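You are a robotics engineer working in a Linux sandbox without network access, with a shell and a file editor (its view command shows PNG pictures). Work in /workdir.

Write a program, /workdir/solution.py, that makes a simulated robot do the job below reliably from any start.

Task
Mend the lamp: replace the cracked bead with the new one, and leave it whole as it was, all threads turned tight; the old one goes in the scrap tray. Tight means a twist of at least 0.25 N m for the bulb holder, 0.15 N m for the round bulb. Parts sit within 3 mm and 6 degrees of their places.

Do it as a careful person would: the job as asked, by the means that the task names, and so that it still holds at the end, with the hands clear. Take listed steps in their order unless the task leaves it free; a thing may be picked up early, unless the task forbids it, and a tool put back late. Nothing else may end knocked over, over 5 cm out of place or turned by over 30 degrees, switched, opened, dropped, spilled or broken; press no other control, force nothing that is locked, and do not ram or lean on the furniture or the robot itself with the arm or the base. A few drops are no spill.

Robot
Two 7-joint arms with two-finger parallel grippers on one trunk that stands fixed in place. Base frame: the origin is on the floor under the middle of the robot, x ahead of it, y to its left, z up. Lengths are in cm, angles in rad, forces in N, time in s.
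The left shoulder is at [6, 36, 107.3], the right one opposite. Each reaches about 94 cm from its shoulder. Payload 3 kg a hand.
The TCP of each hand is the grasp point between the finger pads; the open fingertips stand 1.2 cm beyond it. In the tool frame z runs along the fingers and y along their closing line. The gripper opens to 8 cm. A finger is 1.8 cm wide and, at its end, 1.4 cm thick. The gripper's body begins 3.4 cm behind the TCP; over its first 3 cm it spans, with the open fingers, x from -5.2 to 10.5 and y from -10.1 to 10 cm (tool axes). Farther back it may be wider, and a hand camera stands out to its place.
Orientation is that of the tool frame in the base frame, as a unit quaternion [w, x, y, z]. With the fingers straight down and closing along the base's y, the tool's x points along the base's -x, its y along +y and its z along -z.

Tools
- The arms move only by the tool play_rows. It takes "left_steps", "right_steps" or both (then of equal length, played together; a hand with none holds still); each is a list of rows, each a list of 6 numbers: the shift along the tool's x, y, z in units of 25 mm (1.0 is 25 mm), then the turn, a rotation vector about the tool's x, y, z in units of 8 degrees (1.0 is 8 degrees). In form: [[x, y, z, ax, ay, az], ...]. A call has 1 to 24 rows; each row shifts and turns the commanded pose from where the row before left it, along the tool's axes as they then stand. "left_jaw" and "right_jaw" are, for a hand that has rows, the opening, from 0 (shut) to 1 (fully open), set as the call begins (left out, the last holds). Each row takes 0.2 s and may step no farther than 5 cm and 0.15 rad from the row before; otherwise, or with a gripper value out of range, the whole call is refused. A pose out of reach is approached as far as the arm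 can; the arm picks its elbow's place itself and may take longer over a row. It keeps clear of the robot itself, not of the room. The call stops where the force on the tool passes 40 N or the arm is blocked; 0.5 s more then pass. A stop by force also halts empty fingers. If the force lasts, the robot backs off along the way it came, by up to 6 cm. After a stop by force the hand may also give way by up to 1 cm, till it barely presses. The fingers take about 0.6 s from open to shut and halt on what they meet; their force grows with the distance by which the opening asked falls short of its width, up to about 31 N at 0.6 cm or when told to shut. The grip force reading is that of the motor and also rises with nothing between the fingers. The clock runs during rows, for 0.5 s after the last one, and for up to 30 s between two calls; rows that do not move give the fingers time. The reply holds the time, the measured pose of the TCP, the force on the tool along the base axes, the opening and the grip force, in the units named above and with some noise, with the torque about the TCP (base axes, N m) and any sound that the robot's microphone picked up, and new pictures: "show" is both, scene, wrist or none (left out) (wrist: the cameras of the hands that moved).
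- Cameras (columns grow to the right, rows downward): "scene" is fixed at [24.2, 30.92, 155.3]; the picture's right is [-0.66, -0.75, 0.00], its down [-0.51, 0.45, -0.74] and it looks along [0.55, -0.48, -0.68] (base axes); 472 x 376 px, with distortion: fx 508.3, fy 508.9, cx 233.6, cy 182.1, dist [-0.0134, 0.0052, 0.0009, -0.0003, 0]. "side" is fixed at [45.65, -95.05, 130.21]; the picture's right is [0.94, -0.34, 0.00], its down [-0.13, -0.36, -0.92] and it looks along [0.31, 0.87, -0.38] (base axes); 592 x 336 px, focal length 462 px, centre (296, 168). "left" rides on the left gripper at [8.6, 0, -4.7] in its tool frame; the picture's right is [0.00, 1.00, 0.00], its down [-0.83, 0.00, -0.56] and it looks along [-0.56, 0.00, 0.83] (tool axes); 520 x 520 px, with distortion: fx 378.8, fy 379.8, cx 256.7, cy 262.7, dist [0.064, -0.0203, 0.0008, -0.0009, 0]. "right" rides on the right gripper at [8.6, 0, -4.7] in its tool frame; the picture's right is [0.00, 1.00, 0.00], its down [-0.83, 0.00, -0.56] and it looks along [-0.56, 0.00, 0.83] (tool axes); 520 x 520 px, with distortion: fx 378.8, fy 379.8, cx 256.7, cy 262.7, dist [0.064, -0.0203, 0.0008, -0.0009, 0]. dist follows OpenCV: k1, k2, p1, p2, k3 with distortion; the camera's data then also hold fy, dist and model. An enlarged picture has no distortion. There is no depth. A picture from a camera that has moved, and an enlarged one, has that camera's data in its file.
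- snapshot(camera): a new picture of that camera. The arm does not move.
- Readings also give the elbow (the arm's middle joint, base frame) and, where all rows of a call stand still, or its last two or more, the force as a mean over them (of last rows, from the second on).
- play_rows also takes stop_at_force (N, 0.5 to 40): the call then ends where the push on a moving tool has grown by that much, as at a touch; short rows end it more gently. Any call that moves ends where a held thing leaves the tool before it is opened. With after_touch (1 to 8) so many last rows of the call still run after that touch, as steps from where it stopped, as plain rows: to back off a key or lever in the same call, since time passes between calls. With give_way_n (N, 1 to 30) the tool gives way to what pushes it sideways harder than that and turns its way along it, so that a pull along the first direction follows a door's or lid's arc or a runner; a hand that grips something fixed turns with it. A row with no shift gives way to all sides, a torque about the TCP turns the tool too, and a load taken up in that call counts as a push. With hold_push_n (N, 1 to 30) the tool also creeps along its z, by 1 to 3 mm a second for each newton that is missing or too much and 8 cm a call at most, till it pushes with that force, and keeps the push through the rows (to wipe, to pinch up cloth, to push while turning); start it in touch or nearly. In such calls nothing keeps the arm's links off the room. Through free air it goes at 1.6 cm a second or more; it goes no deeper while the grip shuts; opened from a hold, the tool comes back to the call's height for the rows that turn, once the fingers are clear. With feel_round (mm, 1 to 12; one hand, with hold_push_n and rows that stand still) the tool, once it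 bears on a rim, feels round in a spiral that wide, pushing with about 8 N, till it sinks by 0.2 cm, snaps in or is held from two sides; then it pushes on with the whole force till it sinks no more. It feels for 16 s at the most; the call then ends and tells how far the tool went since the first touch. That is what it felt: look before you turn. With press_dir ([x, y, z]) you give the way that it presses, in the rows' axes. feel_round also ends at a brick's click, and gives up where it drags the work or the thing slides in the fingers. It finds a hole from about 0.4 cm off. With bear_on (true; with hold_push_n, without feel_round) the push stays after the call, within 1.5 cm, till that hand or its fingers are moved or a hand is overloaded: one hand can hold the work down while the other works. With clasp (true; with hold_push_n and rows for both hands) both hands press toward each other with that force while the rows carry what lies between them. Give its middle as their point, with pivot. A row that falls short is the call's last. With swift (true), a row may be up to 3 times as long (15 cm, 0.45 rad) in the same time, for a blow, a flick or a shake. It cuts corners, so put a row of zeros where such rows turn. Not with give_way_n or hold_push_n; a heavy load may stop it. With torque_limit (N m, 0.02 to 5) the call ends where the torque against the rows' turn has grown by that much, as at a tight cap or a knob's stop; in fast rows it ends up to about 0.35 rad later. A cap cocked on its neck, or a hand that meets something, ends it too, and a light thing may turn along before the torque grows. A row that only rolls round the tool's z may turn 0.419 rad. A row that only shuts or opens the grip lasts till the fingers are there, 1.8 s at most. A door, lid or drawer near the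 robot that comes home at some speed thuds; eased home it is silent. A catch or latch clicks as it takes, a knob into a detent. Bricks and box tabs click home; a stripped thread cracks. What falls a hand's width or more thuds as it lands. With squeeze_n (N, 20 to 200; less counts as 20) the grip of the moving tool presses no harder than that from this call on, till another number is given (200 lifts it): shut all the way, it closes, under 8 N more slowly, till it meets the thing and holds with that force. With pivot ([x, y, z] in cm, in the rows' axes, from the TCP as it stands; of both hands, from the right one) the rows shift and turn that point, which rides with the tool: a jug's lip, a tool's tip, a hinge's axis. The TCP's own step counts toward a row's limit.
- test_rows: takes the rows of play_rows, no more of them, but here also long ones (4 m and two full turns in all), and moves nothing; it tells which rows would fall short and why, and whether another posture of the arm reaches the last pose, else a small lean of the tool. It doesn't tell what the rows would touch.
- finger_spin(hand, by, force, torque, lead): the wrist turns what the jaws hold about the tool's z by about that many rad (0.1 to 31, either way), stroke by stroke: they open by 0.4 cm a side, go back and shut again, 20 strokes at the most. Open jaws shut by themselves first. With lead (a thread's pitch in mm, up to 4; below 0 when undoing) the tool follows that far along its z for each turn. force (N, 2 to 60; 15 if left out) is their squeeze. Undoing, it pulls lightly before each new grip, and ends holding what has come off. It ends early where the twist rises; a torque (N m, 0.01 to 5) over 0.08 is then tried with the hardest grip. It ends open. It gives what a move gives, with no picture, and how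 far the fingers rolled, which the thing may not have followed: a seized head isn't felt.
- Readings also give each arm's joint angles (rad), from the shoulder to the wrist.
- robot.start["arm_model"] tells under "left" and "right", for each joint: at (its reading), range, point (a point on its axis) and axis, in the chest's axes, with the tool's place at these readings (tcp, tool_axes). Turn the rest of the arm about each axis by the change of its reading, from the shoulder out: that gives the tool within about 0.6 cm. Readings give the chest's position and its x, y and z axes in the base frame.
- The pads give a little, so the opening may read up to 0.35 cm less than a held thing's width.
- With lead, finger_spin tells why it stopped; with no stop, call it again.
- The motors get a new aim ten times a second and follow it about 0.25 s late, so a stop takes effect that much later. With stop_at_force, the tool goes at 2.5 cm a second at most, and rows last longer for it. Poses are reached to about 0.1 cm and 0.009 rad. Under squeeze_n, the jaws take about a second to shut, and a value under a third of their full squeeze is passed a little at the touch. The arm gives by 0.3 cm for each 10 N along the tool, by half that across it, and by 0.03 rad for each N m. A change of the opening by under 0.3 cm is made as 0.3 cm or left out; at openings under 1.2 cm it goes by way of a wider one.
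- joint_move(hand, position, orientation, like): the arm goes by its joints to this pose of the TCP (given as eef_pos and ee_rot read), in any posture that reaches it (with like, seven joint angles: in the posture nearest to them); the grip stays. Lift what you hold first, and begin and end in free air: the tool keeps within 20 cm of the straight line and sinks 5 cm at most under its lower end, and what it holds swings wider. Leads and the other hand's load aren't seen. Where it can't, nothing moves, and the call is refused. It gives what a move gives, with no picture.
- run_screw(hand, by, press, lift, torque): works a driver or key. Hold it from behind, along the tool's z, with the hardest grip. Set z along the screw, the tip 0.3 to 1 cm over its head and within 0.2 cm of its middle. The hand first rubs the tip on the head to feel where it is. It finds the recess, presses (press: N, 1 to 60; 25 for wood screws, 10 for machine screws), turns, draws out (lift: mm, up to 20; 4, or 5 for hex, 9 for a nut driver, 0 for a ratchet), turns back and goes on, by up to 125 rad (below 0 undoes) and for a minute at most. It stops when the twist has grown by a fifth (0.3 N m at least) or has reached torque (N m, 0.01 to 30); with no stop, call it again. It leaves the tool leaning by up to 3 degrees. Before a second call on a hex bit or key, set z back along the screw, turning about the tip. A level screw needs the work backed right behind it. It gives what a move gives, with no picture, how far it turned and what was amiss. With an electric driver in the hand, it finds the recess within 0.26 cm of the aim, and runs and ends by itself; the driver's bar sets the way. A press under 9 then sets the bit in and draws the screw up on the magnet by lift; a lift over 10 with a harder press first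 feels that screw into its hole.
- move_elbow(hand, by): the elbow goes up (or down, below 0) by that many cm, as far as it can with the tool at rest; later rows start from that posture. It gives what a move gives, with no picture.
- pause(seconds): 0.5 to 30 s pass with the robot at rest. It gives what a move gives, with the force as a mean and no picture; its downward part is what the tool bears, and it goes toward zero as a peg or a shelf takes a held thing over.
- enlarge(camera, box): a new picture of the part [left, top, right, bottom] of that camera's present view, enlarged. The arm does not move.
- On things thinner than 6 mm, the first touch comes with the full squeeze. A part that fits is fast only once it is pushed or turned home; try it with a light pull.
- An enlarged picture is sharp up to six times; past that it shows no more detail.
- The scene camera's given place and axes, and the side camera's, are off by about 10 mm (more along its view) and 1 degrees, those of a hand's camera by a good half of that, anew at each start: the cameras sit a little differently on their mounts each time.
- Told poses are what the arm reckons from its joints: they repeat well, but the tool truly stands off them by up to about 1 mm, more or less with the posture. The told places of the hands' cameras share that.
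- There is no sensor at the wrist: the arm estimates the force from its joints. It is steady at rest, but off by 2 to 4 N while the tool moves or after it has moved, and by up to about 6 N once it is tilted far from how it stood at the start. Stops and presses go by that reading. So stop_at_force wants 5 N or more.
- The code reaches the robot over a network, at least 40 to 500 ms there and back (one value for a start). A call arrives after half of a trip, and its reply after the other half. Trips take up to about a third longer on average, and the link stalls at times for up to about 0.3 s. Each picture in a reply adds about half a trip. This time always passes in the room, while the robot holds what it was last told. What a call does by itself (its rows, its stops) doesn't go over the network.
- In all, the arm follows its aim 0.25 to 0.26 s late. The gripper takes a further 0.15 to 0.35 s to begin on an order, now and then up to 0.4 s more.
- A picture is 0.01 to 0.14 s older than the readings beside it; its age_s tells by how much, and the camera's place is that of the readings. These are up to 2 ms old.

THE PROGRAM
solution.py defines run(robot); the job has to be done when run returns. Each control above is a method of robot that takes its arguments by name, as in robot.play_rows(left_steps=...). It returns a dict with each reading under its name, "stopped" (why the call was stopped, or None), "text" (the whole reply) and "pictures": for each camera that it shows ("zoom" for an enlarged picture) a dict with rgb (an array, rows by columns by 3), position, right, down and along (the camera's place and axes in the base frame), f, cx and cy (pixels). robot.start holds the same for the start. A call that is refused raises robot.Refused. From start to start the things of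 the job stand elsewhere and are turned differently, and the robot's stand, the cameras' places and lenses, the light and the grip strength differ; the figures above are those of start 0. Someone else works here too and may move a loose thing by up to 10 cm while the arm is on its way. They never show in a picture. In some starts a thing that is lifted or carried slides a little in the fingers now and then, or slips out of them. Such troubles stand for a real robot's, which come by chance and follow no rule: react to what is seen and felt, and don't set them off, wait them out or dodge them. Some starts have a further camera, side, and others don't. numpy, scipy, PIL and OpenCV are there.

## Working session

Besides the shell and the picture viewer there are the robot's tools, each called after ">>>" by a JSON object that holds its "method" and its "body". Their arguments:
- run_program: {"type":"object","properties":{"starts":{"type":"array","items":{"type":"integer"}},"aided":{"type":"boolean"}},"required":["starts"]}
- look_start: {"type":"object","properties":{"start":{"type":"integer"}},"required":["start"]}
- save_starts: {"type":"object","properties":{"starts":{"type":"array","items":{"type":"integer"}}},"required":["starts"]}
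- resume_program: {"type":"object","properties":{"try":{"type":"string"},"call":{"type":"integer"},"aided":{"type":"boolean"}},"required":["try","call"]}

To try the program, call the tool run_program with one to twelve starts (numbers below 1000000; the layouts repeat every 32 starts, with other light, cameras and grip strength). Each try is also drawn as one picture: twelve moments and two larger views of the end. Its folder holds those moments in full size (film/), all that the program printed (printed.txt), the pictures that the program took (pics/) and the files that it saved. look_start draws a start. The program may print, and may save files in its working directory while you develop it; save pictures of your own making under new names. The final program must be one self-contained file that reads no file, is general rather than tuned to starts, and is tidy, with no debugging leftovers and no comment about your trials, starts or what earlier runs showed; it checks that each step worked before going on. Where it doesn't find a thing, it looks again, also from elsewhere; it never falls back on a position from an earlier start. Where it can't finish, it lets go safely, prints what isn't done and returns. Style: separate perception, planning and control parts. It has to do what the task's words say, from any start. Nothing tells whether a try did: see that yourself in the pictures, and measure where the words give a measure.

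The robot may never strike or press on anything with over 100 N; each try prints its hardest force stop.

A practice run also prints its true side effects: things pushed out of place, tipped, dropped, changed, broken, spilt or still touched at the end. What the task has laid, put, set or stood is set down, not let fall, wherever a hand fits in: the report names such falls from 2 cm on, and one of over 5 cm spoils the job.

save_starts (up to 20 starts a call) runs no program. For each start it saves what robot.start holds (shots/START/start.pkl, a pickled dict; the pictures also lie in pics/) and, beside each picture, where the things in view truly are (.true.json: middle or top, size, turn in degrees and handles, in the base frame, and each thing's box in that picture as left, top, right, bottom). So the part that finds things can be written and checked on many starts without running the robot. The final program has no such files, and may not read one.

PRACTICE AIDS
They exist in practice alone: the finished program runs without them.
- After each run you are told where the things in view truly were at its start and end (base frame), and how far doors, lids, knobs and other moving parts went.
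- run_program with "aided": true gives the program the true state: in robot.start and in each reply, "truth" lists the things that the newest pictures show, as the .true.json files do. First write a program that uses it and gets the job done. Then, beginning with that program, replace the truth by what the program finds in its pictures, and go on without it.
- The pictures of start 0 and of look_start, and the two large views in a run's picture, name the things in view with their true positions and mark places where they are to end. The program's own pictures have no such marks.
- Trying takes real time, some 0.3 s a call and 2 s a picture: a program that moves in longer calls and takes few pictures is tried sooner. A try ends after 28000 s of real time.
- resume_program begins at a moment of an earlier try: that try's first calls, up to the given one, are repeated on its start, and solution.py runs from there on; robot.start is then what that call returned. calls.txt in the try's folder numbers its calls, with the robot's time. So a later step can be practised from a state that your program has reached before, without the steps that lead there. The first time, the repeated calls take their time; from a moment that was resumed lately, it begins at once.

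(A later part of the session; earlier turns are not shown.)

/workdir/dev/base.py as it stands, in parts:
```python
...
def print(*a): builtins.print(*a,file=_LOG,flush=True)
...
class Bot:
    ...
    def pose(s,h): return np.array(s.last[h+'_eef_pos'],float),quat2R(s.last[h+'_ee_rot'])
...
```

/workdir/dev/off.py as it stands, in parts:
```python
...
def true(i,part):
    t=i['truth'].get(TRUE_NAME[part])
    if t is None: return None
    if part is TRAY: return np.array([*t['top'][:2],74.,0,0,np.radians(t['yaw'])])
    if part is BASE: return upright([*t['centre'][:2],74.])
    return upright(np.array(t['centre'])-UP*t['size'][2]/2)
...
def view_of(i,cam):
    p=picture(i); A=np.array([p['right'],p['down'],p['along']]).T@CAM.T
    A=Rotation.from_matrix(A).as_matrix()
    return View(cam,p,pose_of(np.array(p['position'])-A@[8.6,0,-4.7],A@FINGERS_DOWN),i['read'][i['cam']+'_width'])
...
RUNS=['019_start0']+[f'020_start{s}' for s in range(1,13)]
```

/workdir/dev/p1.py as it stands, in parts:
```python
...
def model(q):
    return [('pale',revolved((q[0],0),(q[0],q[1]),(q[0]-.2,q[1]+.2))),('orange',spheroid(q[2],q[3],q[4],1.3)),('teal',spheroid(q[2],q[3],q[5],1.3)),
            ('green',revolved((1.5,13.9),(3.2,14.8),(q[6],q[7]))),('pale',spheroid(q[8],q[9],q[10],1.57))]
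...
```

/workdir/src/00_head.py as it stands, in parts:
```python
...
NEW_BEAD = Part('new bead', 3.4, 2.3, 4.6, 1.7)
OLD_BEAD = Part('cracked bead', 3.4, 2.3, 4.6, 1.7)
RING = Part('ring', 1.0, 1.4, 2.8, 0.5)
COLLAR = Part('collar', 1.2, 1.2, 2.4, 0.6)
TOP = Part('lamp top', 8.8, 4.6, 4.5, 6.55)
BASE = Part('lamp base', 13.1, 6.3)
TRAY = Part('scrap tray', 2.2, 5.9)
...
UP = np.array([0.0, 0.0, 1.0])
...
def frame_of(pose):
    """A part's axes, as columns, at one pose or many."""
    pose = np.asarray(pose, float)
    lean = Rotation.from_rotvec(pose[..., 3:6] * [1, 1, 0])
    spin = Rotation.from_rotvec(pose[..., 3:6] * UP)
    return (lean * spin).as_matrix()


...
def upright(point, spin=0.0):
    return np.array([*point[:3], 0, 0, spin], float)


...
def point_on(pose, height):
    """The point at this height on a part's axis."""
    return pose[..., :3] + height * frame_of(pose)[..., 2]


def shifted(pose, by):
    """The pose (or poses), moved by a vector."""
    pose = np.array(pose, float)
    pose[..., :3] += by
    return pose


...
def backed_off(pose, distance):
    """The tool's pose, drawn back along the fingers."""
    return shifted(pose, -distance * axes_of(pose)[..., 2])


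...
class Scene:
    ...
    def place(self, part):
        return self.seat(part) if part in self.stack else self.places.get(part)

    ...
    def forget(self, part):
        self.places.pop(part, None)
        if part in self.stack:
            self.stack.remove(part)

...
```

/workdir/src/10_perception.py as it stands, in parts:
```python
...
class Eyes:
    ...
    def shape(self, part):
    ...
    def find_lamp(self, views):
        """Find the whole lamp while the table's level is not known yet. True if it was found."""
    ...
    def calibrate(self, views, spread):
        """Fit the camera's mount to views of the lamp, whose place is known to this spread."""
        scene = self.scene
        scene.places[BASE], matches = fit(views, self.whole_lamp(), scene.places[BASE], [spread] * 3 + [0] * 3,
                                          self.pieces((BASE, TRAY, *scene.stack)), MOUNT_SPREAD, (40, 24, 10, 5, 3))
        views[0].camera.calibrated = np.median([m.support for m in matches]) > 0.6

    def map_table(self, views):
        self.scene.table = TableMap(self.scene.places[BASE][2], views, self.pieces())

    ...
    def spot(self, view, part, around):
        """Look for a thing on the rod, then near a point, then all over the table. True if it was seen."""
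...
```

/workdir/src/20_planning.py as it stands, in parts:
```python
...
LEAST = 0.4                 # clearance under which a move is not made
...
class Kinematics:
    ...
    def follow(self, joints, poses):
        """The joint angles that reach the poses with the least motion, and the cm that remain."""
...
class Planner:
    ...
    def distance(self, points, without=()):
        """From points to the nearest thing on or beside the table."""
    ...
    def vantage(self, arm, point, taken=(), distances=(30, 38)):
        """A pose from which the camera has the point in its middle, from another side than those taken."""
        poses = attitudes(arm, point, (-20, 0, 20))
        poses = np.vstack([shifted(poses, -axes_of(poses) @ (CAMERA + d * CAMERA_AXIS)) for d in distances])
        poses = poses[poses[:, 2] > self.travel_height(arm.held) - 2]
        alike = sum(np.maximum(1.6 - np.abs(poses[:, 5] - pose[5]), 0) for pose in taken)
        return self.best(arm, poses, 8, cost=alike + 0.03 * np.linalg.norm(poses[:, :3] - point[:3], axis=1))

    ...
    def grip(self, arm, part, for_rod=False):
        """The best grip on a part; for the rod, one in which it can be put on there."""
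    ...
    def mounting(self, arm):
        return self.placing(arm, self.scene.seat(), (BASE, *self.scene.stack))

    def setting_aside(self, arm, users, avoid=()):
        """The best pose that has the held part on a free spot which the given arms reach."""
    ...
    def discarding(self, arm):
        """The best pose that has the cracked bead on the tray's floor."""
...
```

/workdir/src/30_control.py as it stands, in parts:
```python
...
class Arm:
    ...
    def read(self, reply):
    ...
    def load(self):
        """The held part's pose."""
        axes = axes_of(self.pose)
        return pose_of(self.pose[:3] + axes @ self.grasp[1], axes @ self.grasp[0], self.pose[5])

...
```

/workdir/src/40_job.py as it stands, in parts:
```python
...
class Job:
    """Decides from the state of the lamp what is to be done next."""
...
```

```bash
cd /workdir && cat src/40_job.py
```

```text
class Workspace:
    """Brings the arms to the table, one at a time, and lets them look for things."""

    # Views of the lamp for the camera's calibration: x, y, height over the lamp's top, pitch, spin.
    ROUNDS = [(-3, 0, 11, 0, 0), (-5, 0, 6, -0.45, 0), (0, 0, 5, 0, -1.2), (0, 0, 6, 0, 0.4),
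              (0, 0, 5, 0, 1.7), (0, 0, 7, 0, 3.0), (-4, 0, 8, 0.4, 3.0)]

    def __init__(self, robot):
        self.right, self.left = Arm(robot, 'right'), Arm(robot, 'left')
        self.active = self.right
        self.scene = Scene(stack=[OLD_BEAD, RING, COLLAR, TOP])
        self.eyes, self.planner = Eyes(self.scene), Planner(self.scene)

    def rest(self, arm):
        """Draw the hand up and back, off the table."""
        if arm.resting:
            return
        x, y, z = arm.model.shoulder
        if self.scene.table:
            gate = self.planner.gate(arm)
            way = [at_height(arm.aim, max(arm.aim[2], gate[2] - 6)), np.r_[gate[:3], arm.aim[3:]]]
        else:
            way = [np.r_[min(arm.aim[0], x + 42), arm.aim[1] + 5 * arm.model.outward, arm.aim[2:]]]
        arm.move(*way, upright([x + 30, 1.25 * y, z + 6]))
        arm.resting = True

    def use(self, arm):
        """Let this arm have the table."""
        if arm is not self.active:
            self.rest(self.active)
            self.active = arm
        if not arm.camera.calibrated:
            views = []
            for _ in range(2):
                views.append(self.look_at(arm, point_on(self.scene.places[BASE], 5), [v.tool for v in views]))
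            self.eyes.calibrate(views, 0.1)
            if not arm.camera.calibrated:
                raise Trouble(f'the {arm.side} camera could not be calibrated')

    def travel(self, arm, plan, purpose, opening=None):
        """To just short of the planned pose."""
        if plan.margin < LEAST:
            raise Trouble(f'there is no room to {purpose}')
        arm.move(*self.planner.route(arm, plan.pose), opening=opening)

    def look(self, arm):
        """A view from where the hand is. It also tells how a held part sits."""
        view = arm.take_view()
        if arm.held:
            arm.hold(arm.held, self.eyes.in_hand(view, arm.held, arm.load()))
            view.foreground += [piece.placed(arm.load()) for piece in SHAPES[arm.held]]
        return view

    def look_at(self, arm, point, taken=()):
        plan = self.planner.vantage(arm, point, taken)
        if plan.margin > LEAST:
            arm.move(*self.planner.route(arm, plan.pose)[:2], plan.pose, opening=None if arm.held else 8)
        return self.look(arm)

    def views_round(self, arm, point):
        """Views from where the hand is, then of the point from three sides, then of the whole table."""
        if not arm.resting:
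            yield self.look(arm)
        table, taken = self.scene.table, []
        for _ in range(3):
            yield self.look_at(arm, np.r_[point[:2], table.level + 2], taken)
            taken.append(arm.pose)
        for y in table.left - np.array([10, 30, 50]):
            for x in table.front + np.array([10, 28]):
                yield self.look_at(arm, np.array([x, y, table.level]))
                yield self.look_at(arm, np.array([x, y, table.level]), [arm.pose])

    def locate(self, arm, part, around=None):
        """Find a thing anew. True if the hand did not have to move for it."""
        if around is None:
            around = self.scene.things().get(part, self.scene.places[BASE])
        for count, view in enumerate(self.views_round(arm, around)):
            if self.eyes.spot(view, part, around):
                return count == 0
        raise Trouble(f'the {part.name} is nowhere to be seen')

    def survey(self):
        """Find the lamp, calibrate the right camera on it, find the rest and map the table."""
        arm, scene, eyes = self.right, self.scene, self.eyes
        self.rest(self.left)
        views = []
        for ahead, across in ((46, 2), (46, 32), (40, 17), (40, -14)):
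            arm.move(upright(arm.model.shoulder + [ahead, across, 11]), opening=8)
            views.append(self.look(arm))
            if len(views) > 1 and eyes.find_lamp(views):
                break
        else:
            raise Trouble('the lamp is nowhere to be seen')
        for x, y, height, pitch, spin in self.ROUNDS:
            lamp = scene.places[BASE]
            way = Rotation.from_rotvec(UP * arm.heading(lamp))
            frame = (way * Rotation.from_euler('ZY', [spin, pitch])).as_matrix()
            point = np.r_[lamp[:2], scene.lamp_top() + height] + way.apply([x, y, 0])
            arm.move(pose_of(point, frame, arm.heading(lamp) + spin))
            views.append(self.look(arm))
            eyes.calibrate(views, 1.5)
        if not arm.camera.calibrated:
            raise Trouble('the right camera could not be calibrated')
        eyes.map_table(views)
        for part in (TRAY, NEW_BEAD):
            if not any(eyes.spot(view, part, scene.places[BASE]) for view in views[::-1]):
                self.locate(arm, part)
        eyes.map_table(views)


class Thread:
    """Turns the lamp's top by its bulb, stroke by stroke."""

    STROKE = np.radians(190)
    RISE = 0.1 / (2 * np.pi)        # cm for each rad
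    STEP = np.radians(7)
    TIGHT = 0.42                    # N m: well over what is asked, for the reading is rough

    def __init__(self, space):
        self.space, self.arm, self.scene = space, space.right, space.scene
        self.length = 0.0           # how far the top was undone and still on its thread
        self.turned = 0.0           # how far it has been done up again
        self.tight = False

    def regrip(self, spin):
        """Open, turn the hand to this spin from its heading and take the bulb. Returns the unloaded force."""
        arm = self.arm
        arm.held = None
        arm.set_opening(TOP.width + 1.2)
        spin += arm.heading(arm.pose)
        arm.roll(spin - arm.aim[5])
        self.space.eyes.follow_base(arm.take_view())
        arm.settle(upright(point_on(self.scene.seat(TOP), TOP.grip - 0.1), spin))
        unloaded = arm.force
        arm.set_opening(0)
        if abs(arm.width + 0.2 - TOP.width) > 0.45:
            raise Trouble('the fingers missed the bulb')
        return unloaded

    def holds(self, unloaded):
        """Pull lightly: does the top stay down?"""
        arm = self.arm
        arm.press(0, unloaded)
        lifted = shifted(arm.aim, UP)
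        for _ in range(3):
            if not arm.feel_toward(lifted, 0.08, 5.5):
                return arm.force[2] - unloaded[2] < -8
            if arm.pose[2] < lifted[2] - 0.75:
                break
        return True

    def undo(self):
        """Unscrew the top. It ends in the fingers, just off its thread."""
        arm = self.arm
        self.length, self.turned = max(self.length - self.turned, 0) if self.turned else self.length, 0.0
        for _ in range(16):
            unloaded = self.regrip(-0.85)
            arm.hold(TOP, shifted(self.scene.seat(TOP), UP * self.length * self.RISE))
            arm.press(6, unloaded)
            arm.roll(self.STROKE, self.STROKE * self.RISE)
            if not self.holds(unloaded):
                return
            self.length += self.STROKE
            arm.press(0, unloaded)
        arm.held = None
        raise Trouble('the bulb holder does not come off')

    def do_up(self):
        """Screw the top on: briskly as far as the thread is known to run free, then by feel."""
        arm = self.arm
        while self.turned < self.length - 0.5:
            unloaded = self.regrip(self.STROKE - 0.85)
            arm.press(6, unloaded)
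            angle = min(self.STROKE, self.length - 0.4 - self.turned)
            arm.roll(-angle, -angle * self.RISE)
            self.turned += angle
            arm.nudge(UP * (arm.pose[2] - arm.aim[2]))
        for _ in range(5):
            unloaded = self.regrip(2.9)
            # The push keeps the lamp's foot from turning along.
            arm.press(23, unloaded)
            twists = [arm.twist]
            while not self.tight and len(twists) * self.STEP < 4.2:
                arm.roll(-self.STEP)
                self.turned += self.STEP
                twists.append(arm.twist)
                rise = np.array(twists) - np.mean(twists[:max(1, len(twists) - 8)][-8:])
                self.tight = rise[-2:].mean() > self.TIGHT or rise[-5:].mean() > 0.78 * self.TIGHT
            arm.roll(0.03 * self.tight)
            arm.nudge(UP * (arm.pose[2] - arm.aim[2]))
            if self.tight:
                return
        raise Trouble('the bulb holder does not get tight')


class Hands:
    """Takes parts and puts them down."""

    def __init__(self, space, thread):
        self.space, self.thread = space, thread
        self.scene, self.planner = space.scene, space.planner
        self.part = None            # the one last handled

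    def reach_for(self, arm, part, for_rod=False):
        """Bring the open fingers round the part."""
        self.part = part
        for _ in range(5):
            planned = self.scene.place(part)
            plan = self.planner.grip(arm, part, for_rod)
            self.space.travel(arm, plan, f'take the {part.name}', part.width + 1.6)
            if not self.space.locate(arm, part):
                continue
            error = point_on(self.scene.place(part), part.grip) - point_on(planned, part.grip)
            if np.linalg.norm(error) > 0.8 or np.linalg.norm((self.scene.place(part) - planned)[3:5]) > 0.2:
                continue
            goal = shifted(plan.pose, error)
            arm.move(backed_off(goal, APPROACH))
            if not arm.feel_toward(goal, 0.45, 8):
                return arm.settle(goal)
            if np.linalg.norm((arm.pose - goal)[:3]) < 0.3:
                return arm.move(at_height(goal, arm.pose[2] + 0.1))
            arm.move(backed_off(goal, APPROACH))
        raise Trouble(f'the fingers did not get round the {part.name}')

    def take(self, arm, part, for_rod=False):
        scene = self.scene
        self.space.use(arm)
        self.reach_for(arm, part, for_rod)
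        place = scene.place(part)
        arm.fallen = tilt_of(place)
        if part is TOP and part in scene.stack:
            self.thread.undo()
        else:
            arm.hold(part, place)
            arm.held = None
            arm.set_opening(0)
            if abs(arm.width + 0.2 - part.width) > 0.45:
                raise Trouble(f'the fingers missed the {part.name}')
            arm.held = part
        scene.forget(part)
        self.lift(arm)
        self.space.look(arm)

    def lift(self, arm):
        """Raise the held part off the table, or up over the rod's tip."""
        place, tip = arm.load(), self.scene.rod_tip()
        rise = max(tip[2] + 1.0 - place[2], 0) if apart(place, tip) < 1.0 else 1.5
        goal = shifted(arm.aim, rise * UP)
        if all(arm.feel_toward(goal, 0.4, 8) for _ in range(2)):
            raise Trouble(f'the {arm.held.name} is stuck')

    def let_go(self, arm, gap=1.4):
        """Open the fingers, draw back, and see where the part is."""
        part, place = arm.held, arm.load()
        arm.held = None
        arm.set_opening(part.width + gap)
        arm.move(backed_off(arm.aim, APPROACH))
        self.space.locate(arm, part, place)

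    def set_aside(self, arm, users):
        """Stand the held part on a free spot that the given arms reach."""
        part, tried = arm.held, []
        for _ in range(3):
            plan = self.planner.setting_aside(arm, users, tried)
            self.space.travel(arm, plan, f'set the {part.name} down')
            self.space.look(arm)
            place = arm.load()
            goal = shifted(plan.pose, 0)
            goal[2] = arm.pose[2] - solid(part, place)[:, 2].min() + self.scene.table.level
            arm.move(shifted(goal, 3 * UP))
            if arm.lower(goal) < 0.6:
                return self.let_go(arm)
            tried.append(goal)
        raise Trouble(f'something is in the way wherever the {part.name} is to stand')

    def discard(self, arm):
        """Lay the cracked bead in the tray."""
        scene = self.scene
        for _ in range(4):
            planned = scene.places[TRAY]
            plan = self.planner.discarding(arm)
            self.space.travel(arm, Plan(shifted(plan.pose, 3 * UP), plan.margin), 'reach the scrap tray')
            if self.space.locate(arm, TRAY) and apart(scene.places[TRAY], planned) < 1.0:
                goal = shifted(plan.pose, (scene.places[TRAY] - planned)[:3])
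                goal[2] = arm.pose[2] - solid(OLD_BEAD, arm.load())[:, 2].min() + scene.table.level + TRAY_FLOOR
                arm.move(shifted(goal, 3 * UP))
                if arm.lower(goal) < 0.8:
                    return self.let_go(arm, 0.6)
        raise Trouble('the cracked bead did not go into the scrap tray')

    def thread_on(self, arm, spin):
        """Bring the held part down over the rod's tip. True if the rod went in."""
        tip = self.scene.rod_tip()
        arm.settle(arm.tool_for(upright(tip + 0.8 * UP, spin)))
        goal = shifted(arm.aim, -2.0 * UP)
        for _ in range(3):
            if not arm.feel_toward(goal, 0.1, 5) or arm.load()[2] < tip[2] + 0.15:
                break
        if arm.load()[2] > tip[2] - 0.27:
            down = (-UP @ axes_of(arm.aim)).round(3).tolist()
            arm.play([arm.aim] * 3, hold_push_n=6, feel_round=5, press_dir=down)
        return arm.load()[2] < tip[2] - 0.27

    def put_on_rod(self, arm):
        scene, part = self.scene, arm.held
        for _ in range(4):
            plan = self.planner.mounting(arm)
            over = shifted(plan.pose, UP * (scene.rod_tip()[2] + 0.8 - scene.seat()[2]))
            self.space.travel(arm, Plan(over, plan.margin), f'put the {part.name} on the rod')
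            if self.space.locate(arm, BASE) and self.thread_on(arm, arm.load()[5]):
                break
        else:
            raise Trouble(f'the {part.name} did not find the rod')
        if part is not TOP:
            seated = shifted(arm.aim, UP * (scene.seat()[2] - arm.load()[2]))
            short = self.planner.rise_for_rod(shifted(seated, -0.5 * UP))
            if arm.lower(shifted(seated, UP * max(short - 0.5, 0)), max(0.5 - short, 0)) > 0.6:
                raise Trouble(f'the {part.name} did not go down to its seat')
        self.let_go(arm)

    def recover(self):
        """After a mishap: put down what is held, draw back, and find the part again."""
        arm, scene, part = self.space.active, self.scene, self.part
        if arm.held:
            try:
                self.lift(arm)
                return self.set_aside(arm, [arm])
            except Trouble:
                if arm.held:
                    arm.feel_toward(at_height(arm.aim, scene.table.level + 1.3), 0.2, 6)
                    arm.held = None
        if part is not None and not arm.resting:
            fell = arm.pose
            arm.set_opening(max(arm.width + 0.6, part.width + 1.6))
            arm.move(backed_off(arm.aim, APPROACH))
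            self.space.locate(arm, part, scene.things().get(part, fell))


class Job:
    """Decides from the state of the lamp what is to be done next."""

    MENDED = [NEW_BEAD, RING, COLLAR, TOP]
    MISHAPS = 14

    def __init__(self, robot):
        self.space = Workspace(robot)
        self.thread = Thread(self.space)
        self.hands = Hands(self.space, self.thread)
        self.scene, self.planner = self.space.scene, self.space.planner
        self.right, self.left = self.space.right, self.space.left
        self.checked = False

    def scrapped(self):
        place = self.scene.places.get(OLD_BEAD)
        return place is not None and self.scene.in_tray(place)

    def next_step(self):
        """What is to be done next, in words and as a function; None when the job is done."""
        scene, stack = self.scene, self.scene.stack
        if scene.table is None or not self.right.camera.calibrated:
            return 'finding the things', self.space.survey
        for part in (*self.MENDED, OLD_BEAD, TRAY):
            if scene.place(part) is None:
                return f'finding the {part.name}', lambda: self.space.locate(self.space.active, part)
        if stack != self.MENDED[:len(stack)] and stack[-1] is not OLD_BEAD:
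            return f'taking the {stack[-1].name} off', lambda: self.move_aside(self.right, stack[-1], [self.right])
        if not self.scrapped():
            return 'putting the cracked bead in the scrap tray', self.scrap
        if stack != self.MENDED:
            part = self.MENDED[len(stack)]
            return f'putting the {part.name} on', lambda: self.mount(part)
        if not self.thread.tight:
            return 'turning the top tight', self.tighten
        return None if self.checked else ('the last check', self.check)

    def move_aside(self, arm, part, users):
        self.hands.take(arm, part)
        self.hands.set_aside(arm, users)

    def abler(self, plan_for):
        """The arm with more room for something, the right one if it has enough, and its margin."""
        right = plan_for(self.right).margin
        left = plan_for(self.left).margin if right < FAIR else -np.inf
        return (self.left, left) if left > right else (self.right, right)

    def scrap(self):
        giver, _ = self.abler(self.planner.discarding)
        if OLD_BEAD in self.scene.stack:
            taker = self.right
        elif self.planner.grip(giver, OLD_BEAD).margin > LEAST:
            taker = giver
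        else:
            taker, _ = self.abler(lambda arm: self.planner.grip(arm, OLD_BEAD))
        self.hands.take(taker, OLD_BEAD)
        if taker is giver:
            self.hands.discard(giver)
        else:
            self.hands.set_aside(taker, [self.right, self.left])

    def mount(self, part):
        fallen = tilt_of(self.scene.place(part)) > 0.3
        direct = -np.inf if fallen else self.planner.grip(self.right, part, for_rod=True).margin
        if direct < FAIR:
            arm, margin = self.abler(lambda arm: self.planner.grip(arm, part))
            if margin > direct + 0.4:
                return self.move_aside(arm, part, {arm, self.right})
        self.hands.take(self.right, part, for_rod=True)
        self.hands.put_on_rod(self.right)

    def tighten(self):
        arm = self.right
        self.space.use(arm)
        self.hands.reach_for(arm, TOP)
        self.thread.do_up()
        arm.set_opening(TOP.width + 1.4)
        arm.move(backed_off(arm.aim, APPROACH))

    def check(self):
        """See that the top is right down on the collar, and that the cracked bead is still in the tray."""
        arm, scene = self.right, self.scene
        self.space.use(arm)
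        for view in self.space.views_round(arm, scene.places[BASE]):
            top = self.space.eyes.follow_base(view) and self.space.eyes.on_rod(view, TOP)
            if isinstance(top, np.ndarray):
                break
        else:
            raise Trouble('the lamp is not seen whole')
        if top[2] > scene.seat(TOP)[2] + 0.25:
            self.thread.tight = False
            raise Trouble('the top is not right down on the collar')
        self.checked = True

    def run(self):
        """Work till the job is done or too much has gone wrong. Returns what is left undone, or None."""
        mishaps = []
        while (step := self.next_step()) and len(mishaps) < self.MISHAPS:
            try:
                step[1]()
            except Trouble as trouble:
                mishaps.append(f'{step[0]}: {trouble}')
                try:
                    self.hands.recover()
                except Trouble as further:
                    mishaps.append(f'{step[0]}: {further}')
                if mishaps.count(mishaps[-1]) > 3:
                    break
        return mishaps[-1] if self.next_step() else None


def run(robot):
    job = Job(robot)
    undone = job.run()
    try:
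        job.space.rest(job.space.active)
    except Trouble as trouble:
        print(f'The hand could not be drawn back: {trouble}')
    print(f'Not done, stopped at {undone}.' if undone else 'The lamp is mended and the cracked bead is in the tray.')
```

```bash
cd /workdir && cat dev/hooks.py dev/build.sh dev/off.py dev/p4.py dev/layouts.py dev/data.py; ls runs shots | head -80
```

```text
import builtins as _b, json as _json, functools as _ft, traceback as _tb, time as _time
np.set_printoptions(precision=2,suppress=True,linewidth=200)
_LOG=open('log.txt','w'); _IDX=open('index.jsonl','w')
TRUE_NAME={NEW_BEAD:'new bead',OLD_BEAD:'cracked bead',RING:'brass ring',COLLAR:'black collar',TOP:'bulb holder',BASE:'orange bead',TRAY:'scrap'}
def log(*a): _b.print(*a,file=_LOG,flush=True)
class DEV:
    truth={}; label=[]; n=0; t=0; last={}; job=None; before=[]
def _fmt(a):
    if isinstance(a,Part): return a.name
    if isinstance(a,Arm): return a.side
    if isinstance(a,Plan): return f'Plan({a.pose} m{a.margin:.1f})'
    if isinstance(a,Sighting): return f'Sight({a.pose} shown {a.shown:.2f} sup {a.support:.2f})'
    if isinstance(a,View): return 'view'
    if isinstance(a,np.ndarray): return str(a) if a.size<10 else f'<{a.shape}>'
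    if isinstance(a,(float,np.floating)): return '%.2f'%a
    if isinstance(a,(list,tuple,set)): return '('+', '.join(_fmt(x) for x in list(a)[:4])+')'
    return 'fn' if callable(a) else str(a)[:60]
def _truth(o):
    T=o.get('truth',[]); ob=[t for t in T if t['name']=='orange bead']
    if ob: DEV.truth['orange bead']=ob[0]
    for t in T:
        if t['name']=='brass ring' and ('orange bead' not in DEV.truth or abs(t['centre'][2]-80.1)<0.15 and apart(t['centre'],DEV.truth['orange bead']['centre'])<1): continue
        old=DEV.truth.get(t['name']); DEV.truth[t['name']]=t; c=lambda t:np.array(t.get('centre',t.get('top')))
        if old and t['name'] in('drying tea towel','lamp leaflet','bulb stand','scrap') and np.linalg.norm(c(t)-c(old))>.25: log('   MOVED',t['name'],c(old),'->',c(t))
def _true(part):
    t=DEV.truth.get(TRUE_NAME[part])
    if t is None: return None
    return np.array([*t['top'][:2],74.]) if part is TRAY else np.array([*t['centre'][:2],74.]) if part is BASE else np.array(t['centre'])
def _err(part,pose):
    t=_true(part)
    if t is None or pose is None: return ''
    return 'ERR %s tilt %d/%s'%(point_on(pose,0 if part in(TRAY,BASE) else 1.7 if part is TOP else part.height/2)-t,np.degrees(tilt_of(pose)),DEV.truth[TRUE_NAME[part]].get('tilt'))
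class Spy:
    def __init__(s,r): s.r=r; s.start=r.start; s.Refused=r.Refused; _truth(r.start); DEV.last=r.start
    def __getattr__(s,name):
        f=getattr(s.r,name)
        def g(**k):
            for h in DEV.before: h(s.r,k)
            o=f(**k); DEV.n+=1; _truth(o)
            if 'right_eef_pos' in o:
                DEV.last=o; DEV.t=o['time']; h='left' if 'left_steps' in k or k.get('hand')=='left' else 'right'
                ex=[l for l in o['text'].split('\n') if not l.startswith(('left','right','chest','time','picture','Picture'))]
                now={t['name']:t for t in o.get('truth',[])}; hb=''
                if 'bulb holder' in now and 'marble lamp foot' in now and 87<now['bulb holder']['centre'][2]<89 and 92<o['right_eef_pos'][2]<94.5:
                    hb=' foot %d hold %d z%.1f'%(now['marble lamp foot']['yaw'],(now['bulb holder']['yaw']-now['marble lamp foot']['yaw']+180)%360-180,now['bulb holder']['foot_top_z'][0])
                log(f"      [{DEV.n}] {DEV.t:.1f} {h[0]} n{len(k.get(h+'_steps',[]))}",' '.join(f'{a}={_fmt(b)}' for a,b in k.items() if 'steps' not in a),np.array(o[h+'_eef_pos']),'F',np.array(o.get(h+'_mean force',o[h+'_wrist_force'])).round(1),'M',o[h+'_moment'][2],'w',o[h+'_width'],'q4 %.2f q7 %.2f'%(o[h+'_joint angles'][3],o[h+'_joint angles'][6])+hb,*(e[:130] for e in ex if 'show' not in k))
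            for cam,p in (o.get('pictures') or {}).items():
                J=DEV.job; a=getattr(J,cam,None)
                _IDX.write(_json.dumps(dict(n=DEV.n,label=' / '.join(DEV.label),cam=cam,truth=DEV.truth,read={x:b for x,b in DEV.last.items() if x.startswith(('left','right'))},
                    state=dict(places={p.name:v.tolist() for p,v in J.scene.places.items()},stack=[p.name for p in J.scene.stack],held=a and a.held and [a.held.name,a.load().tolist()],mount=a and a.camera.mount.tolist(),grey=a and a.camera.grey is not None and a.camera.grey.tolist())))+'\n'); _IDX.flush()
            return o
        return g
def _trace(cls,*names,quiet=False):
    for n in names:
        def wrap(f,n=n):
            @_ft.wraps(f)
            def g(self,*a,**k):
                head=' '.join([n,*map(_fmt,a)]); t=_time.process_time()
                if not quiet: log('>',head)
                DEV.label.append(' '.join([n,*(x.name for x in a if isinstance(x,Part))]))
                try: r=f(self,*a,**k)
                except Exception as e: log(f'! {n}',type(e).__name__,e); raise
                finally: DEV.label.pop()
                ex=''
                if n=='spot': ex=('ROD ' if a[1] in self.scene.stack else '')+f'{self.scene.place(a[1])} '+_err(a[1],self.scene.place(a[1]))
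                if n=='in_hand': ex='shift %s '%(r-a[2])[:3]+_err(a[1],r)
                if n=='follow_base': ex=_err(BASE,self.scene.places[BASE])
                if n=='calibrate': ex=f'{a[0][0].camera.mount[:3]} {np.degrees(a[0][0].camera.mount[3:])} {a[0][0].camera.calibrated} '+_err(BASE,self.scene.places[BASE])
                if r is not None or quiet: log('<',head if quiet else n,'=',_fmt(r),ex,'cpu %.1f'%(_time.process_time()-t) if _time.process_time()-t>1 else '')
                return r
            return g
        setattr(cls,n,wrap(getattr(cls,n)))
_trace(Job,'move_aside','scrap','mount','tighten','check')
_trace(Hands,'reach_for','take','lift','let_go','set_aside','discard','thread_on','put_on_rod','recover')
_trace(Thread,'holds','undo','do_up')
_trace(Workspace,'rest','look_at','locate','survey')
_trace(Eyes,'find_lamp','calibrate','spot','in_hand','follow_base',quiet=True)
_trace(Planner,'grip','mounting','setting_aside','discarding','vantage',quiet=True)
_init=Job.__init__
def _ji(s,r): _init(s,r); DEV.job=s
Job.__init__=_ji
_run=run
def run(robot):
    spy=Spy(robot)
    try:
        _run(spy); DEV.label=['end']; spy.snapshot(camera='scene')
        for n in [*TRUE_NAME.values(),'round bulb','marble lamp foot']:
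            t=DEV.truth.get(n)
            if t: log('END',n,t.get('centre',t.get('top')),'tilt',t.get('tilt'),'yaw',t.get('yaw'))
    except Exception: log(_tb.format_exc()); _b.print(_tb.format_exc()[-600:])
#!/bin/bash
cd /workdir
S="src/00_head.py src/10_perception.py src/20_planning.py src/30_control.py src/40_job.py"
case $1 in
 dev) cat $S dev/hooks.py $2 > solution.py;;
 final) cat $S > solution.py;;
esac
python -c "import ast;ast.parse(open('solution.py').read())" && wc -l solution.py
# offline helpers round the real perception code
import sys,pickle; sys.path.insert(0,'/workdir/dev'); sys.path.insert(0,'/workdir')
exec(''.join(open('/workdir/src/'+f).read() for f in('00_head.py','10_perception.py')))
from data import *
from montage import montage
np.set_printoptions(precision=2,suppress=True,linewidth=200)
TRUE_NAME={NEW_BEAD:'new bead',OLD_BEAD:'cracked bead',RING:'brass ring',COLLAR:'black collar',TOP:'bulb holder',BASE:'orange bead',TRAY:'scrap'}
def true(i,part):
    t=i['truth'].get(TRUE_NAME[part])
    if t is None: return None
    if part is TRAY: return np.array([*t['top'][:2],74.,0,0,np.radians(t['yaw'])])
    if part is BASE: return upright([*t['centre'][:2],74.])
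    return upright(np.array(t['centre'])-UP*t['size'][2]/2)
_a=np.arctan2(.5615,.8275); CAM=np.array([[0,1,0],[-np.cos(_a),0,-np.sin(_a)],[-np.sin(_a),0,np.cos(_a)]]).T
def view_of(i,cam):
    p=picture(i); A=np.array([p['right'],p['down'],p['along']]).T@CAM.T
    A=Rotation.from_matrix(A).as_matrix()
    return View(cam,p,pose_of(np.array(p['position'])-A@[8.6,0,-4.7],A@FINGERS_DOWN),i['read'][i['cam']+'_width'])
def show(view,pieces,scale=1,tint=None):
    im=np.clip(view.rgb[...,::-1]*120,0,255).astype(np.uint8); im[view.clear()==0]//=2
    if tint is not None: im[tint,1]=np.minimum(im[tint,1].astype(int)+60,255)
    im=cv2.resize(im,None,fx=scale,fy=scale,interpolation=cv2.INTER_CUBIC)
    for p in pieces:
        for q in view.outline(p)[1]:
            if np.abs(q).max()<2000: cv2.circle(im,tuple(int(x) for x in(q*scale+(scale-1)/2)*8),8,(0,255,255),-1,cv2.LINE_AA,3)
    return im
RUNS=['019_start0']+[f'020_start{s}' for s in range(1,13)]
from off import *
import time
def setup(r):
    d=load(r); cam=Camera(); C=[i for i in d if i['label'] in('overview','calib')]; V=[view_of(i,cam) for i in C]
    sc=Scene(stack=[OLD_BEAD,RING,COLLAR,TOP]); E=Eyes(sc); L=true(C[-1],BASE); t=time.time()
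    p=E.find_lamp(V[:2]); t1=time.time()
    sc.places[BASE]=p; 
    for k in (3,len(V)):
        s=E.calibrate(V[:k],1.5); sc.places[BASE]=s.pose
    sc.table=TableMap(s.pose[2],V,E.pieces()); t2=time.time(); o=[]
    for part in(TRAY,NEW_BEAD):
        F=[f for v in V for f in [E.find(v,part,s.pose,45)] if f]
        o.append('%s %d '%(part.name,len(F))+' '.join('%.2f/%.1f'%(f.support,apart(f.pose,true(C[-1],part))) for f in F))
        sc.places[part]=max(F,key=lambda f:f.support).pose
    sc.table=TableMap(s.pose[2],V,E.pieces()); st=d[-1]['truth']['bulb stand']['centre']
    if __name__=='__main__': print(r,(p-L)[:3],(s.pose-L)[:3],'%.2f'%s.support,sc.table.front-st[0],sc.table.left-st[1],'%.1f %.1f %.1f'%(t1-t,t2-t1,time.time()-t2),'\n   ','\n    '.join(o))
    return cam,sc
if __name__=='__main__':
    pickle.dump({r:setup(r) for r in RUNS},open('/workdir/dev/setup.pkl','wb'))
import json,glob,numpy as np
def things(s):
    th={}
    for f in glob.glob(f'/workdir/shots/{s}/pics/*.true.json'):
        for t in json.load(open(f))['things']: th.setdefault(t['name'],t)
    return th
def xy(t): return np.array(t.get('centre',t.get('top')))[:2]
if __name__=='__main__':
  names=set()
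  for s in range(32):
    t=things(s); names|=set(t)
    d=lambda n,y:np.hypot(xy(t[n])[0]-6,xy(t[n])[1]-y)
    g=lambda n: '(%.0f,%.0f)'%tuple(xy(t[n])) if n in t else '-'
    print(s,'stand',g('bulb stand'),'lamp',g('round bulb'),'R%.0f L%.0f'%(d('round bulb',-36),d('round bulb',36)),'bead',g('new bead'),'R%.0f L%.0f'%(d('new bead',-36),d('new bead',36)),'tray',g('scrap'),'R%.0f L%.0f'%(d('scrap',-36),d('scrap',36)),'towel',g('drying tea towel'),'card',g('lamp leaflet'))
  print(names)
import json,glob,cv2,numpy as np
def load(run):
    idx=[json.loads(l) for l in open(f'/workdir/runs/{run}/index.jsonl')]
    fs=sorted(f for f in glob.glob(f'/workdir/runs/{run}/pics/*.png') if not f.split('/')[-1].startswith('000_'))
    assert len(fs)==len(idx),(len(fs),len(idx))
    for f,i in zip(fs,idx): i['file']=f
    return idx
def picture(i):
    p=json.load(open(i['file'][:-4]+'.json')); p['rgb']=cv2.imread(i['file'])[...,::-1].copy(); return p
runs:
003_start0
004_start0
005_start0
005_start1
005_start2
005_start3
006_start0
007_start0
008_start0
008_start1
009_start0
009_start3
010_start0
010_start3
011_start0
012_start0
013_start0
014_start0
014_start3
015_start0
016_start0
017_start0
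017_start1
017_start2
018_start0
019_start0
020_start1
020_start10
020_start11
020_start12
020_start2
020_start3
020_start4
020_start5
020_start6
020_start7
020_start8
020_start9

shots:
0
1
10
11
12
13
14
15
16
17
18
19
2
20
21
22
23
24
25
26
27
28
29
3
30
31
4
5
6
7
8
9
```

```bash
cd /workdir && cat > dev/offp.py <<'EOF'
# offline: planner on real surveys
import sys,pickle,time; sys.path.insert(0,'/workdir/dev'); sys.path.insert(0,'/workdir')
from off import *
exec(''.join(open('/workdir/src/'+f).read() for f in('20_planning.py','30_control.py','40_job.py')))
class FakeRobot:
    class Refused(Exception): pass
    def __init__(s,n): s.start=pickle.load(open(f'/workdir/shots/{n}/start.pkl','rb'))
def put(arm,pose):
    for p in np.linspace(arm.aim,pose,30): 
        j,short=arm.model.follow(arm.joints[None],p[None]); arm.joints=j[0]
    arm.aim=np.array(pose,float); arm.pose=arm.aim.copy(); return short
def setup(r):
    n=int(r.split('start')[1]); J=Job(FakeRobot(n)); sc,E=J.scene,J.space.eyes; cam=J.right.camera
    d=load(r); C=[i for i in d if i['label'] in('overview','calib')]; V=[view_of(i,cam) for i in C]
    assert E.find_lamp(V[:2])
    for k in (3,len(V)): E.calibrate(V[:k],1.5)
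    E.map_table(V)
    for part in (TRAY,NEW_BEAD):
        ok=any(E.spot(v,part,sc.places[BASE]) for v in V[::-1])
        print(r,part.name,ok,ok and (sc.places[part]-true(C[-1],part))[:3])
    E.map_table(V)
    return n,sc,cam
if __name__=='__main__':
    pickle.dump({r:setup(r) for r in RUNS},open('/workdir/dev/setup.pkl','wb'))
EOF
time python dev/offp.py
```

```text
019_start0 scrap tray True [-0.19 -0.47 -0.03]
019_start0 new bead True [ 0.1  -0.29 -0.03]
020_start1 scrap tray True [-0.22 -0.07 -0.03]
020_start1 new bead True [-0.03 -0.03 -0.03]
020_start2 scrap tray True [-0.16 -0.05 -0.13]
020_start2 new bead True [-0.08  0.   -0.12]
020_start3 scrap tray True [-0.04 -0.24  0.07]
020_start3 new bead True [ 0.11 -0.15  0.07]
020_start4 scrap tray True [-0.15 -0.14 -0.04]
020_start4 new bead True [-0.01  0.07 -0.05]
020_start5 scrap tray True [ 0.04  0.   -0.04]
020_start5 new bead True [ 0.18  0.02 -0.03]
020_start6 scrap tray True [-0.18 -0.22  0.01]
020_start6 new bead True [ 0.05 -0.09  0.02]
020_start7 scrap tray True [-0.43 -0.03 -0.13]
020_start7 new bead True [-0.17 -0.04 -0.13]
020_start8 scrap tray True [-0.04 -0.22 -0.01]
020_start8 new bead True [ 0.06 -0.28 -0.01]
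020_start9 scrap tray True [-0.06 -0.14  0.03]
020_start9 new bead True [ 0.08 -0.04  0.04]
020_start10 scrap tray True [-0.23 -0.06 -0.05]
020_start10 new bead True [-0.11 -0.08 -0.05]
020_start11 scrap tray True [-0.01 -0.08  0.05]
020_start11 new bead True [0.12 0.04 0.05]
020_start12 scrap tray True [-0.06 -0.04 -0.08]
020_start12 new bead True [ 0.09  0.11 -0.07]
real	0m34.616s
user	0m34.443s
sys	0m0.589s
```

```bash
cd /workdir && cat > dev/q1.py <<'EOF'
from offp import *
S=pickle.load(open('/workdir/dev/setup.pkl','rb'))
def hold(J,arm,part,plan):
    put(arm,plan.pose); arm.hold(part,J.scene.place(part)); J.scene.forget(part)
def f(p): return '%s m%.1f'%(np.r_[p.pose[:3],np.degrees(p.pose[3:])].round(0),p.margin)
for r in sys.argv[1:] or S:
    n,sc,cam=S[r]; J=Job(FakeRobot(n)); J.scene.__dict__.update(sc.__dict__); sc=J.scene; P=J.planner; R,L=J.right,J.left
    put(R,upright([*sc.places[BASE][:2],102],2)); put(L,upright([36,45,113])); L.resting=True
    t=time.time(); print(r,'lamp',sc.places[BASE][:2],'bead',sc.places[NEW_BEAD][:2],'tray',sc.places[TRAY][:2],'front',sc.table.front,'left',sc.table.left)
    for part in (TOP,COLLAR,RING):
        g=P.grip(R,part); hold(J,R,part,g); put(R,shifted(g.pose,UP*4)); s=P.setting_aside(R,[R]); put(R,s.pose); sc.places[part]=R.load(); R.held=None; put(R,backed_off(s.pose,5))
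        print('  ',part.name,f(g),f(s))
    print('   discard R',f(P.discarding(R)),'L',f(P.discarding(L)))
    g=P.grip(R,OLD_BEAD); hold(J,R,OLD_BEAD,g); put(R,shifted(g.pose,UP*8)); print('   old',f(g),'disc',f(P.discarding(R)),'hand',f(P.setting_aside(R,[R,L]))); R.held=None
    print('   new R rod',f(P.grip(R,NEW_BEAD,True)),'R',f(P.grip(R,NEW_BEAD)),'L',f(P.grip(L,NEW_BEAD)))
    for part in (NEW_BEAD,RING,COLLAR,TOP):
        g=P.grip(R,part,True)
        if g.margin<LEAST: print('   skip',part.name); sc.forget(part); sc.stack.append(part); continue
        hold(J,R,part,g); put(R,shifted(g.pose,UP*2)); m=P.mounting(R); put(R,m.pose); R.held=None; sc.stack.append(part); put(R,backed_off(m.pose,5)); print('   mount',part.name,f(g),f(m))
    print('   vantage',f(P.vantage(L,point_on(sc.places[BASE],5))),f(P.vantage(R,sc.places[TRAY][:3])),'t %.1f'%(time.time()-t))
EOF
cd dev && time python q1.py 019_start0 020_start1 020_start7 020_start8
```

```text
019_start0 lamp [ 70.61 -19.76] bead [72.    0.51] tray [86.11 -8.07] front 57.5 left 6.5
   lamp top [ 71. -20.  92.   0.   0.  14.] m2.5 [ 74. -35.  80.   0.   0.   1.] m2.5
   collar [ 71. -20.  86.   0.   0.  14.] m2.5 [ 70. -50.  75.   0.   0.  11.] m2.5
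   ring [ 71. -20.  85.   0.   0.  14.] m2.5 [ 64. -42.  75.   0.   0.  -6.] m2.5
   discard R [ 85.  -9.  77.   5. -14.  19.] m0.0 L [  85.   -8.   77.    2.  -44. -178.] m-15.7
   old [ 71. -20.  83.  43.   9. -78.] m2.5 disc [ 86.  -8.  77. -25. -36. 145.] m0.0 hand [ 63.  -6.  76. -27. -35. 142.] m2.5
   new R rod [ 72.   0.  76.  39.  20. -63.] m2.5 R [72.  1. 76.  0.  0. 40.] m2.5 L [ 72.   0.  76.   2. -15.   6.] m2.5
   mount new bead [ 72.   0.  76.  39.  20. -63.] m2.5 [ 71. -20.  83.  43.   9. -78.] m2.5
   mount ring [ 64. -42.  75.   0.   0.  -6.] m2.5 [ 71. -20.  85.   0.   0.  14.] m2.5
   mount collar [ 70. -50.  75.   0.   0.  11.] m2.5 [ 71. -20.  86.   0.   0.  14.] m2.5
   mount lamp top [ 74. -35.  80.   0.   0.   1.] m2.5 [ 71. -20.  92.   0.   0.  14.] m2.5
   vantage [ 61. -11. 106.   0.   0. -41.] m2.5 [ 74. -12. 101.   0.   0.  19.] m2.5 t 4.0
020_start1 lamp [68.37  3.52] bead [60.47 16.57] tray [82.18 12.63] front 51.5 left 21.5
   lamp top [68.  4. 92.  0.  0. 32.] m2.5 [ 64. -11.  80.   0.   0.  23.] m2.5
   collar [68.  4. 86.  0.  0. 32.] m2.5 [ 66. -26.  75.   0.   0.  32.] m2.5
   ring [68.  4. 85.  0.  0. 32.] m2.5 [ 72. -20.  75.   0.   0. -90.] m2.5
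   discard R [ 81.  12.  77.  26. -36. 216.] m-0.3 L [ 82.  13.  77.   0.   0. -17.] m0.0
   old [ 69.   3.  83.  38.  22. -59.] m2.5 disc [ 81.  12.  77.  26. -36. 216.] m-0.1 hand [ 57.  -1.  76. -30. -32. 137.] m2.5
   new R rod [ 60.  17.  76. -24. -37. 147.] m2.5 R [ 60.  16.  76.  10. -11.  44.] m2.5 L [ 60.  17.  76.  -5. -14. -20.] m2.5
   mount new bead [ 60.  17.  76. -24. -37. 147.] m2.5 [ 68.   4.  83. -31. -31. 135.] m2.5
   mount ring [ 72. -20.  75.   0.   0. 174.] m2.5 [68.  4. 85.  0.  0. 32.] m2.5
   mount collar [ 66. -26.  75.   0.   0.  32.] m2.5 [68.  4. 86.  0.  0. 32.] m2.5
   mount lamp top [ 64. -11.  80.   0.   0.  23.] m2.5 [68.  4. 92.  0.  0. 32.] m2.5
   vantage [ 61.   7.  99.   0.   0. -28.] m2.5 [ 71.   6. 101.   0.   0.  33.] m0.6 t 4.0
020_start7 lamp [ 69.13 -11.47] bead [ 82.33 -11.74] tray [86.77 -0.63] front 56.5 left 11.5
   lamp top [ 69. -11.  92.   0.   0.  21.] m2.5 [ 73. -26.  80.   0.   0.   8.] m2.5
   collar [ 69. -11.  86.   0.   0.  21.] m2.5 [ 68. -41.  75.   0.   0.   6.] m2.5
   ring [ 69. -11.  85.   0.   0.  21.] m2.5 [ 64. -34.  75.   0.   0.   2.] m2.5
   discard R [ 86.  -1.  77.  -6. -44. 173.] m-0.0 L [  86.   -1.   77.   -4.  -44. -185.] m-0.0
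   old [ 69. -12.  83.  32.  30. -48.] m2.5 disc [ 86.  -1.  77.  -6. -44. 173.] m0.0 hand [ 65.   2.  76. -36. -25. 124.] m2.5
   new R rod [ 82. -12.  76. -18. -24. 144.] m2.5 R [ 82. -12.  76. -12.  -9. -51.] m2.3 L [  82.  -12.   76.   -5.  -45. -174.] m-15.1
   mount new bead [ 82. -12.  76. -18. -24. 144.] m2.5 [ 69. -11.  83. -28.  12.  67.] m2.5
   mount ring [ 64. -34.  75.   0.   0.   2.] m2.5 [ 69. -11.  85.   0.   0.  21.] m2.5
   mount collar [ 68. -41.  75.   0.   0.   6.] m2.5 [ 69. -11.  86.   0.   0.  21.] m2.5
   mount lamp top [ 73. -26.  80.   0.   0.   8.] m2.5 [ 69. -11.  92.   0.   0.  21.] m2.5
   vantage [ 63.  -7.  99.   0.   0. -37.] m2.5 [ 75.  -6. 101.   0.   0.  24.] m2.5 t 4.2
020_start8 lamp [ 71.98 -12.93] bead [76.26 13.42] tray [86.96 -3.52] front 57.5 left 16.5
   lamp top [ 72. -13.  92.   0.   0.  19.] m2.5 [ 71. -29.  80.   0.   0.   6.] m2.5
   collar [ 72. -13.  86.   0.   0.  19.] m2.5 [ 70. -46.  75.   0.   0.  -9.] m2.5
   ring [ 72. -13.  85.   0.   0.  19.] m2.5 [ 65. -40.  75.   0.   0.  19.] m2.5
   discard R [ 87.  -4.  77.   1. -30. 182.] m0.0 L [  86.   -3.   77.  -14.  -42. -198.] m-0.0
   old [ 72. -13.  83.  38.  21. -61.] m2.5 disc [ 87.  -3.  77.  -7. -43. 171.] m0.0 hand [ 67.   2.  76.  33.  29. -48.] m2.4
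   new R rod [ 76.  13.  76.   3. -44. 184.] m2.0 R [ 76.  13.  76.  16. -42. 189.] m2.5 L [76. 13. 76. 12. -9. 51.] m2.5
   mount new bead [ 76.  13.  76.   3. -44. 184.] m2.0 [ 72. -13.  83.  -9. -43. 168.] m2.5
   mount ring [ 65. -40.  75.   0.   0.  19.] m2.5 [ 72. -13.  85.   0.   0.  19.] m2.5
   mount collar [ 70. -46.  75.   0.   0.  -9.] m2.5 [ 72. -13.  86.   0.   0.  19.] m2.5
   mount lamp top [ 71. -29.  80.   0.   0.   6.] m2.5 [ 72. -13.  92.   0.   0.  19.] m2.5
   vantage [ 65.  -8.  99.   0.   0. -37.] m2.5 [ 75.  -8. 101.   0.   0.  22.] m2.5 t 4.2
real	0m16.736s
user	0m16.439s
sys	0m0.496s
```

```bash
cd /workdir/dev && cat > q2.py <<'EOF'
from offp import *
S=pickle.load(open('/workdir/dev/setup.pkl','rb'))
n,sc,cam=S['019_start0']; J=Job(FakeRobot(n)); J.scene.__dict__.update(sc.__dict__); sc=J.scene; P=J.planner; R,L=J.right,J.left
t=sc.places[TRAY]; print(t,np.degrees(t[5]))
g=np.stack(np.meshgrid(np.arange(-7,8.),np.arange(-7,8.),indexing='ij'),-1)
pts=np.dstack([g,np.full(g.shape[:2],1.7)])@frame_of(t).T+t[:3]
np.set_printoptions(precision=1)
print(P.distance(pts)); print(sc.table.distance(pts))
EOF
python q2.py
```

```text
[86.11 -8.07 73.97  0.   -0.    2.03] 116.2545128587525
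[[1.  1.9 2.3 2.2 1.7 1.4 1.2 1.1 1.1 1.3 1.6 2.1 2.2 2.3 2.7]
 [1.5 1.8 1.3 1.2 0.8 0.4 0.2 0.1 0.1 0.4 0.7 1.2 1.3 1.7 2.8]
 [1.9 1.8 0.7 0.3 0.  0.  0.  0.  0.  0.  0.  0.2 0.7 1.7 2.5]
 [2.2 1.3 0.5 0.  0.  0.  0.  0.  0.  0.  0.  0.  0.3 1.1 2. ]
 [1.7 0.8 0.  0.  0.  0.  0.  0.  0.  0.  0.  0.  0.  0.6 1.5]
 [1.4 0.4 0.  0.  0.  0.  0.  0.  0.  0.  0.  0.  0.  0.2 1.1]
 [1.1 0.2 0.  0.  0.  0.  0.  0.  0.  0.  0.  0.  0.  0.  0.9]
 [1.1 0.1 0.  0.  0.  0.  0.  0.  0.  0.  0.  0.  0.  0.  0.8]
 [1.1 0.1 0.  0.  0.  0.  0.  0.  0.  0.  0.  0.  0.  0.  0.9]
 [1.3 0.3 0.  0.  0.  0.  0.  0.  0.  0.  0.  0.  0.  0.1 1. ]
 [1.6 0.7 0.  0.  0.  0.  0.  0.  0.  0.  0.  0.  0.  0.5 1.4]
 [2.  1.2 0.3 0.  0.  0.  0.  0.  0.  0.  0.  0.  0.1 0.9 1.8]
 [2.5 1.7 0.7 0.3 0.  0.  0.  0.  0.  0.  0.  0.1 0.7 1.5 2.3]
 [2.8 1.7 1.3 1.1 0.6 0.2 0.  0.  0.  0.1 0.4 0.9 1.3 1.8 2.7]
 [2.7 2.3 2.2 1.9 1.5 1.1 0.9 0.8 0.8 1.  1.4 1.8 2.3 2.2 2.8]]
[[ 1.   1.9  2.8  3.7  4.6  5.5  6.4  7.3  8.2  9.1  9.7  9.4  8.9  8.5  8.1]
 [ 1.5  2.4  3.2  4.1  5.   5.9  6.8  7.7  8.6  9.5 10.4 10.3  9.8  9.4  9.1]
 [ 1.9  2.8  3.7  4.6  5.5  6.4  7.3  8.2  9.1 10.  10.9 11.2 10.7 10.3 10. ]
 [ 2.3  3.2  4.1  5.   5.9  6.8  7.7  8.6  9.5 10.4 11.3 11.9 11.7 11.3 11. ]
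 [ 2.8  3.7  4.6  5.5  6.4  7.3  8.2  9.1 10.  10.9 11.8 12.6 12.6 12.2 12. ]
 [ 3.2  4.1  5.   5.9  6.8  7.7  8.6  9.5 10.4 11.3 12.2 13.1 13.5 13.2 13. ]
 [ 3.7  4.6  5.5  6.4  7.3  8.2  9.   9.9 10.8 11.7 12.6 13.5 14.3 14.2 13.9]
 [ 4.1  5.   5.9  6.8  7.7  8.6  9.5 10.4 11.3 12.2 13.1 14.  14.8 15.1 14.9]
 [ 4.6  5.4  6.3  7.2  8.1  9.   9.9 10.8 11.7 12.6 13.5 14.4 15.3 15.9 15.9]
 [ 5.   5.9  6.8  7.7  8.6  9.5 10.4 11.3 12.2 13.1 14.  14.9 15.8 16.6 16.9]
 [ 5.4  6.3  7.2  8.1  9.   9.9 10.8 11.7 12.6 13.5 14.4 15.3 16.2 17.1 17.7]
 [ 5.9  6.8  7.7  8.6  9.5 10.4 11.3 12.2 13.1 13.9 14.8 15.7 16.6 17.5 18.4]
 [ 6.4  7.3  8.1  9.   9.9 10.8 11.7 12.6 13.5 14.4 15.3 16.2 17.1 18.  18.9]
 [ 7.   7.8  8.6  9.5 10.4 11.3 12.1 13.  13.9 14.8 15.7 16.6 17.5 18.4 19.3]
 [ 7.6  8.3  9.2 10.  10.8 11.7 12.6 13.5 14.4 15.3 16.2 17.1 18.  18.9 19.8]]
```

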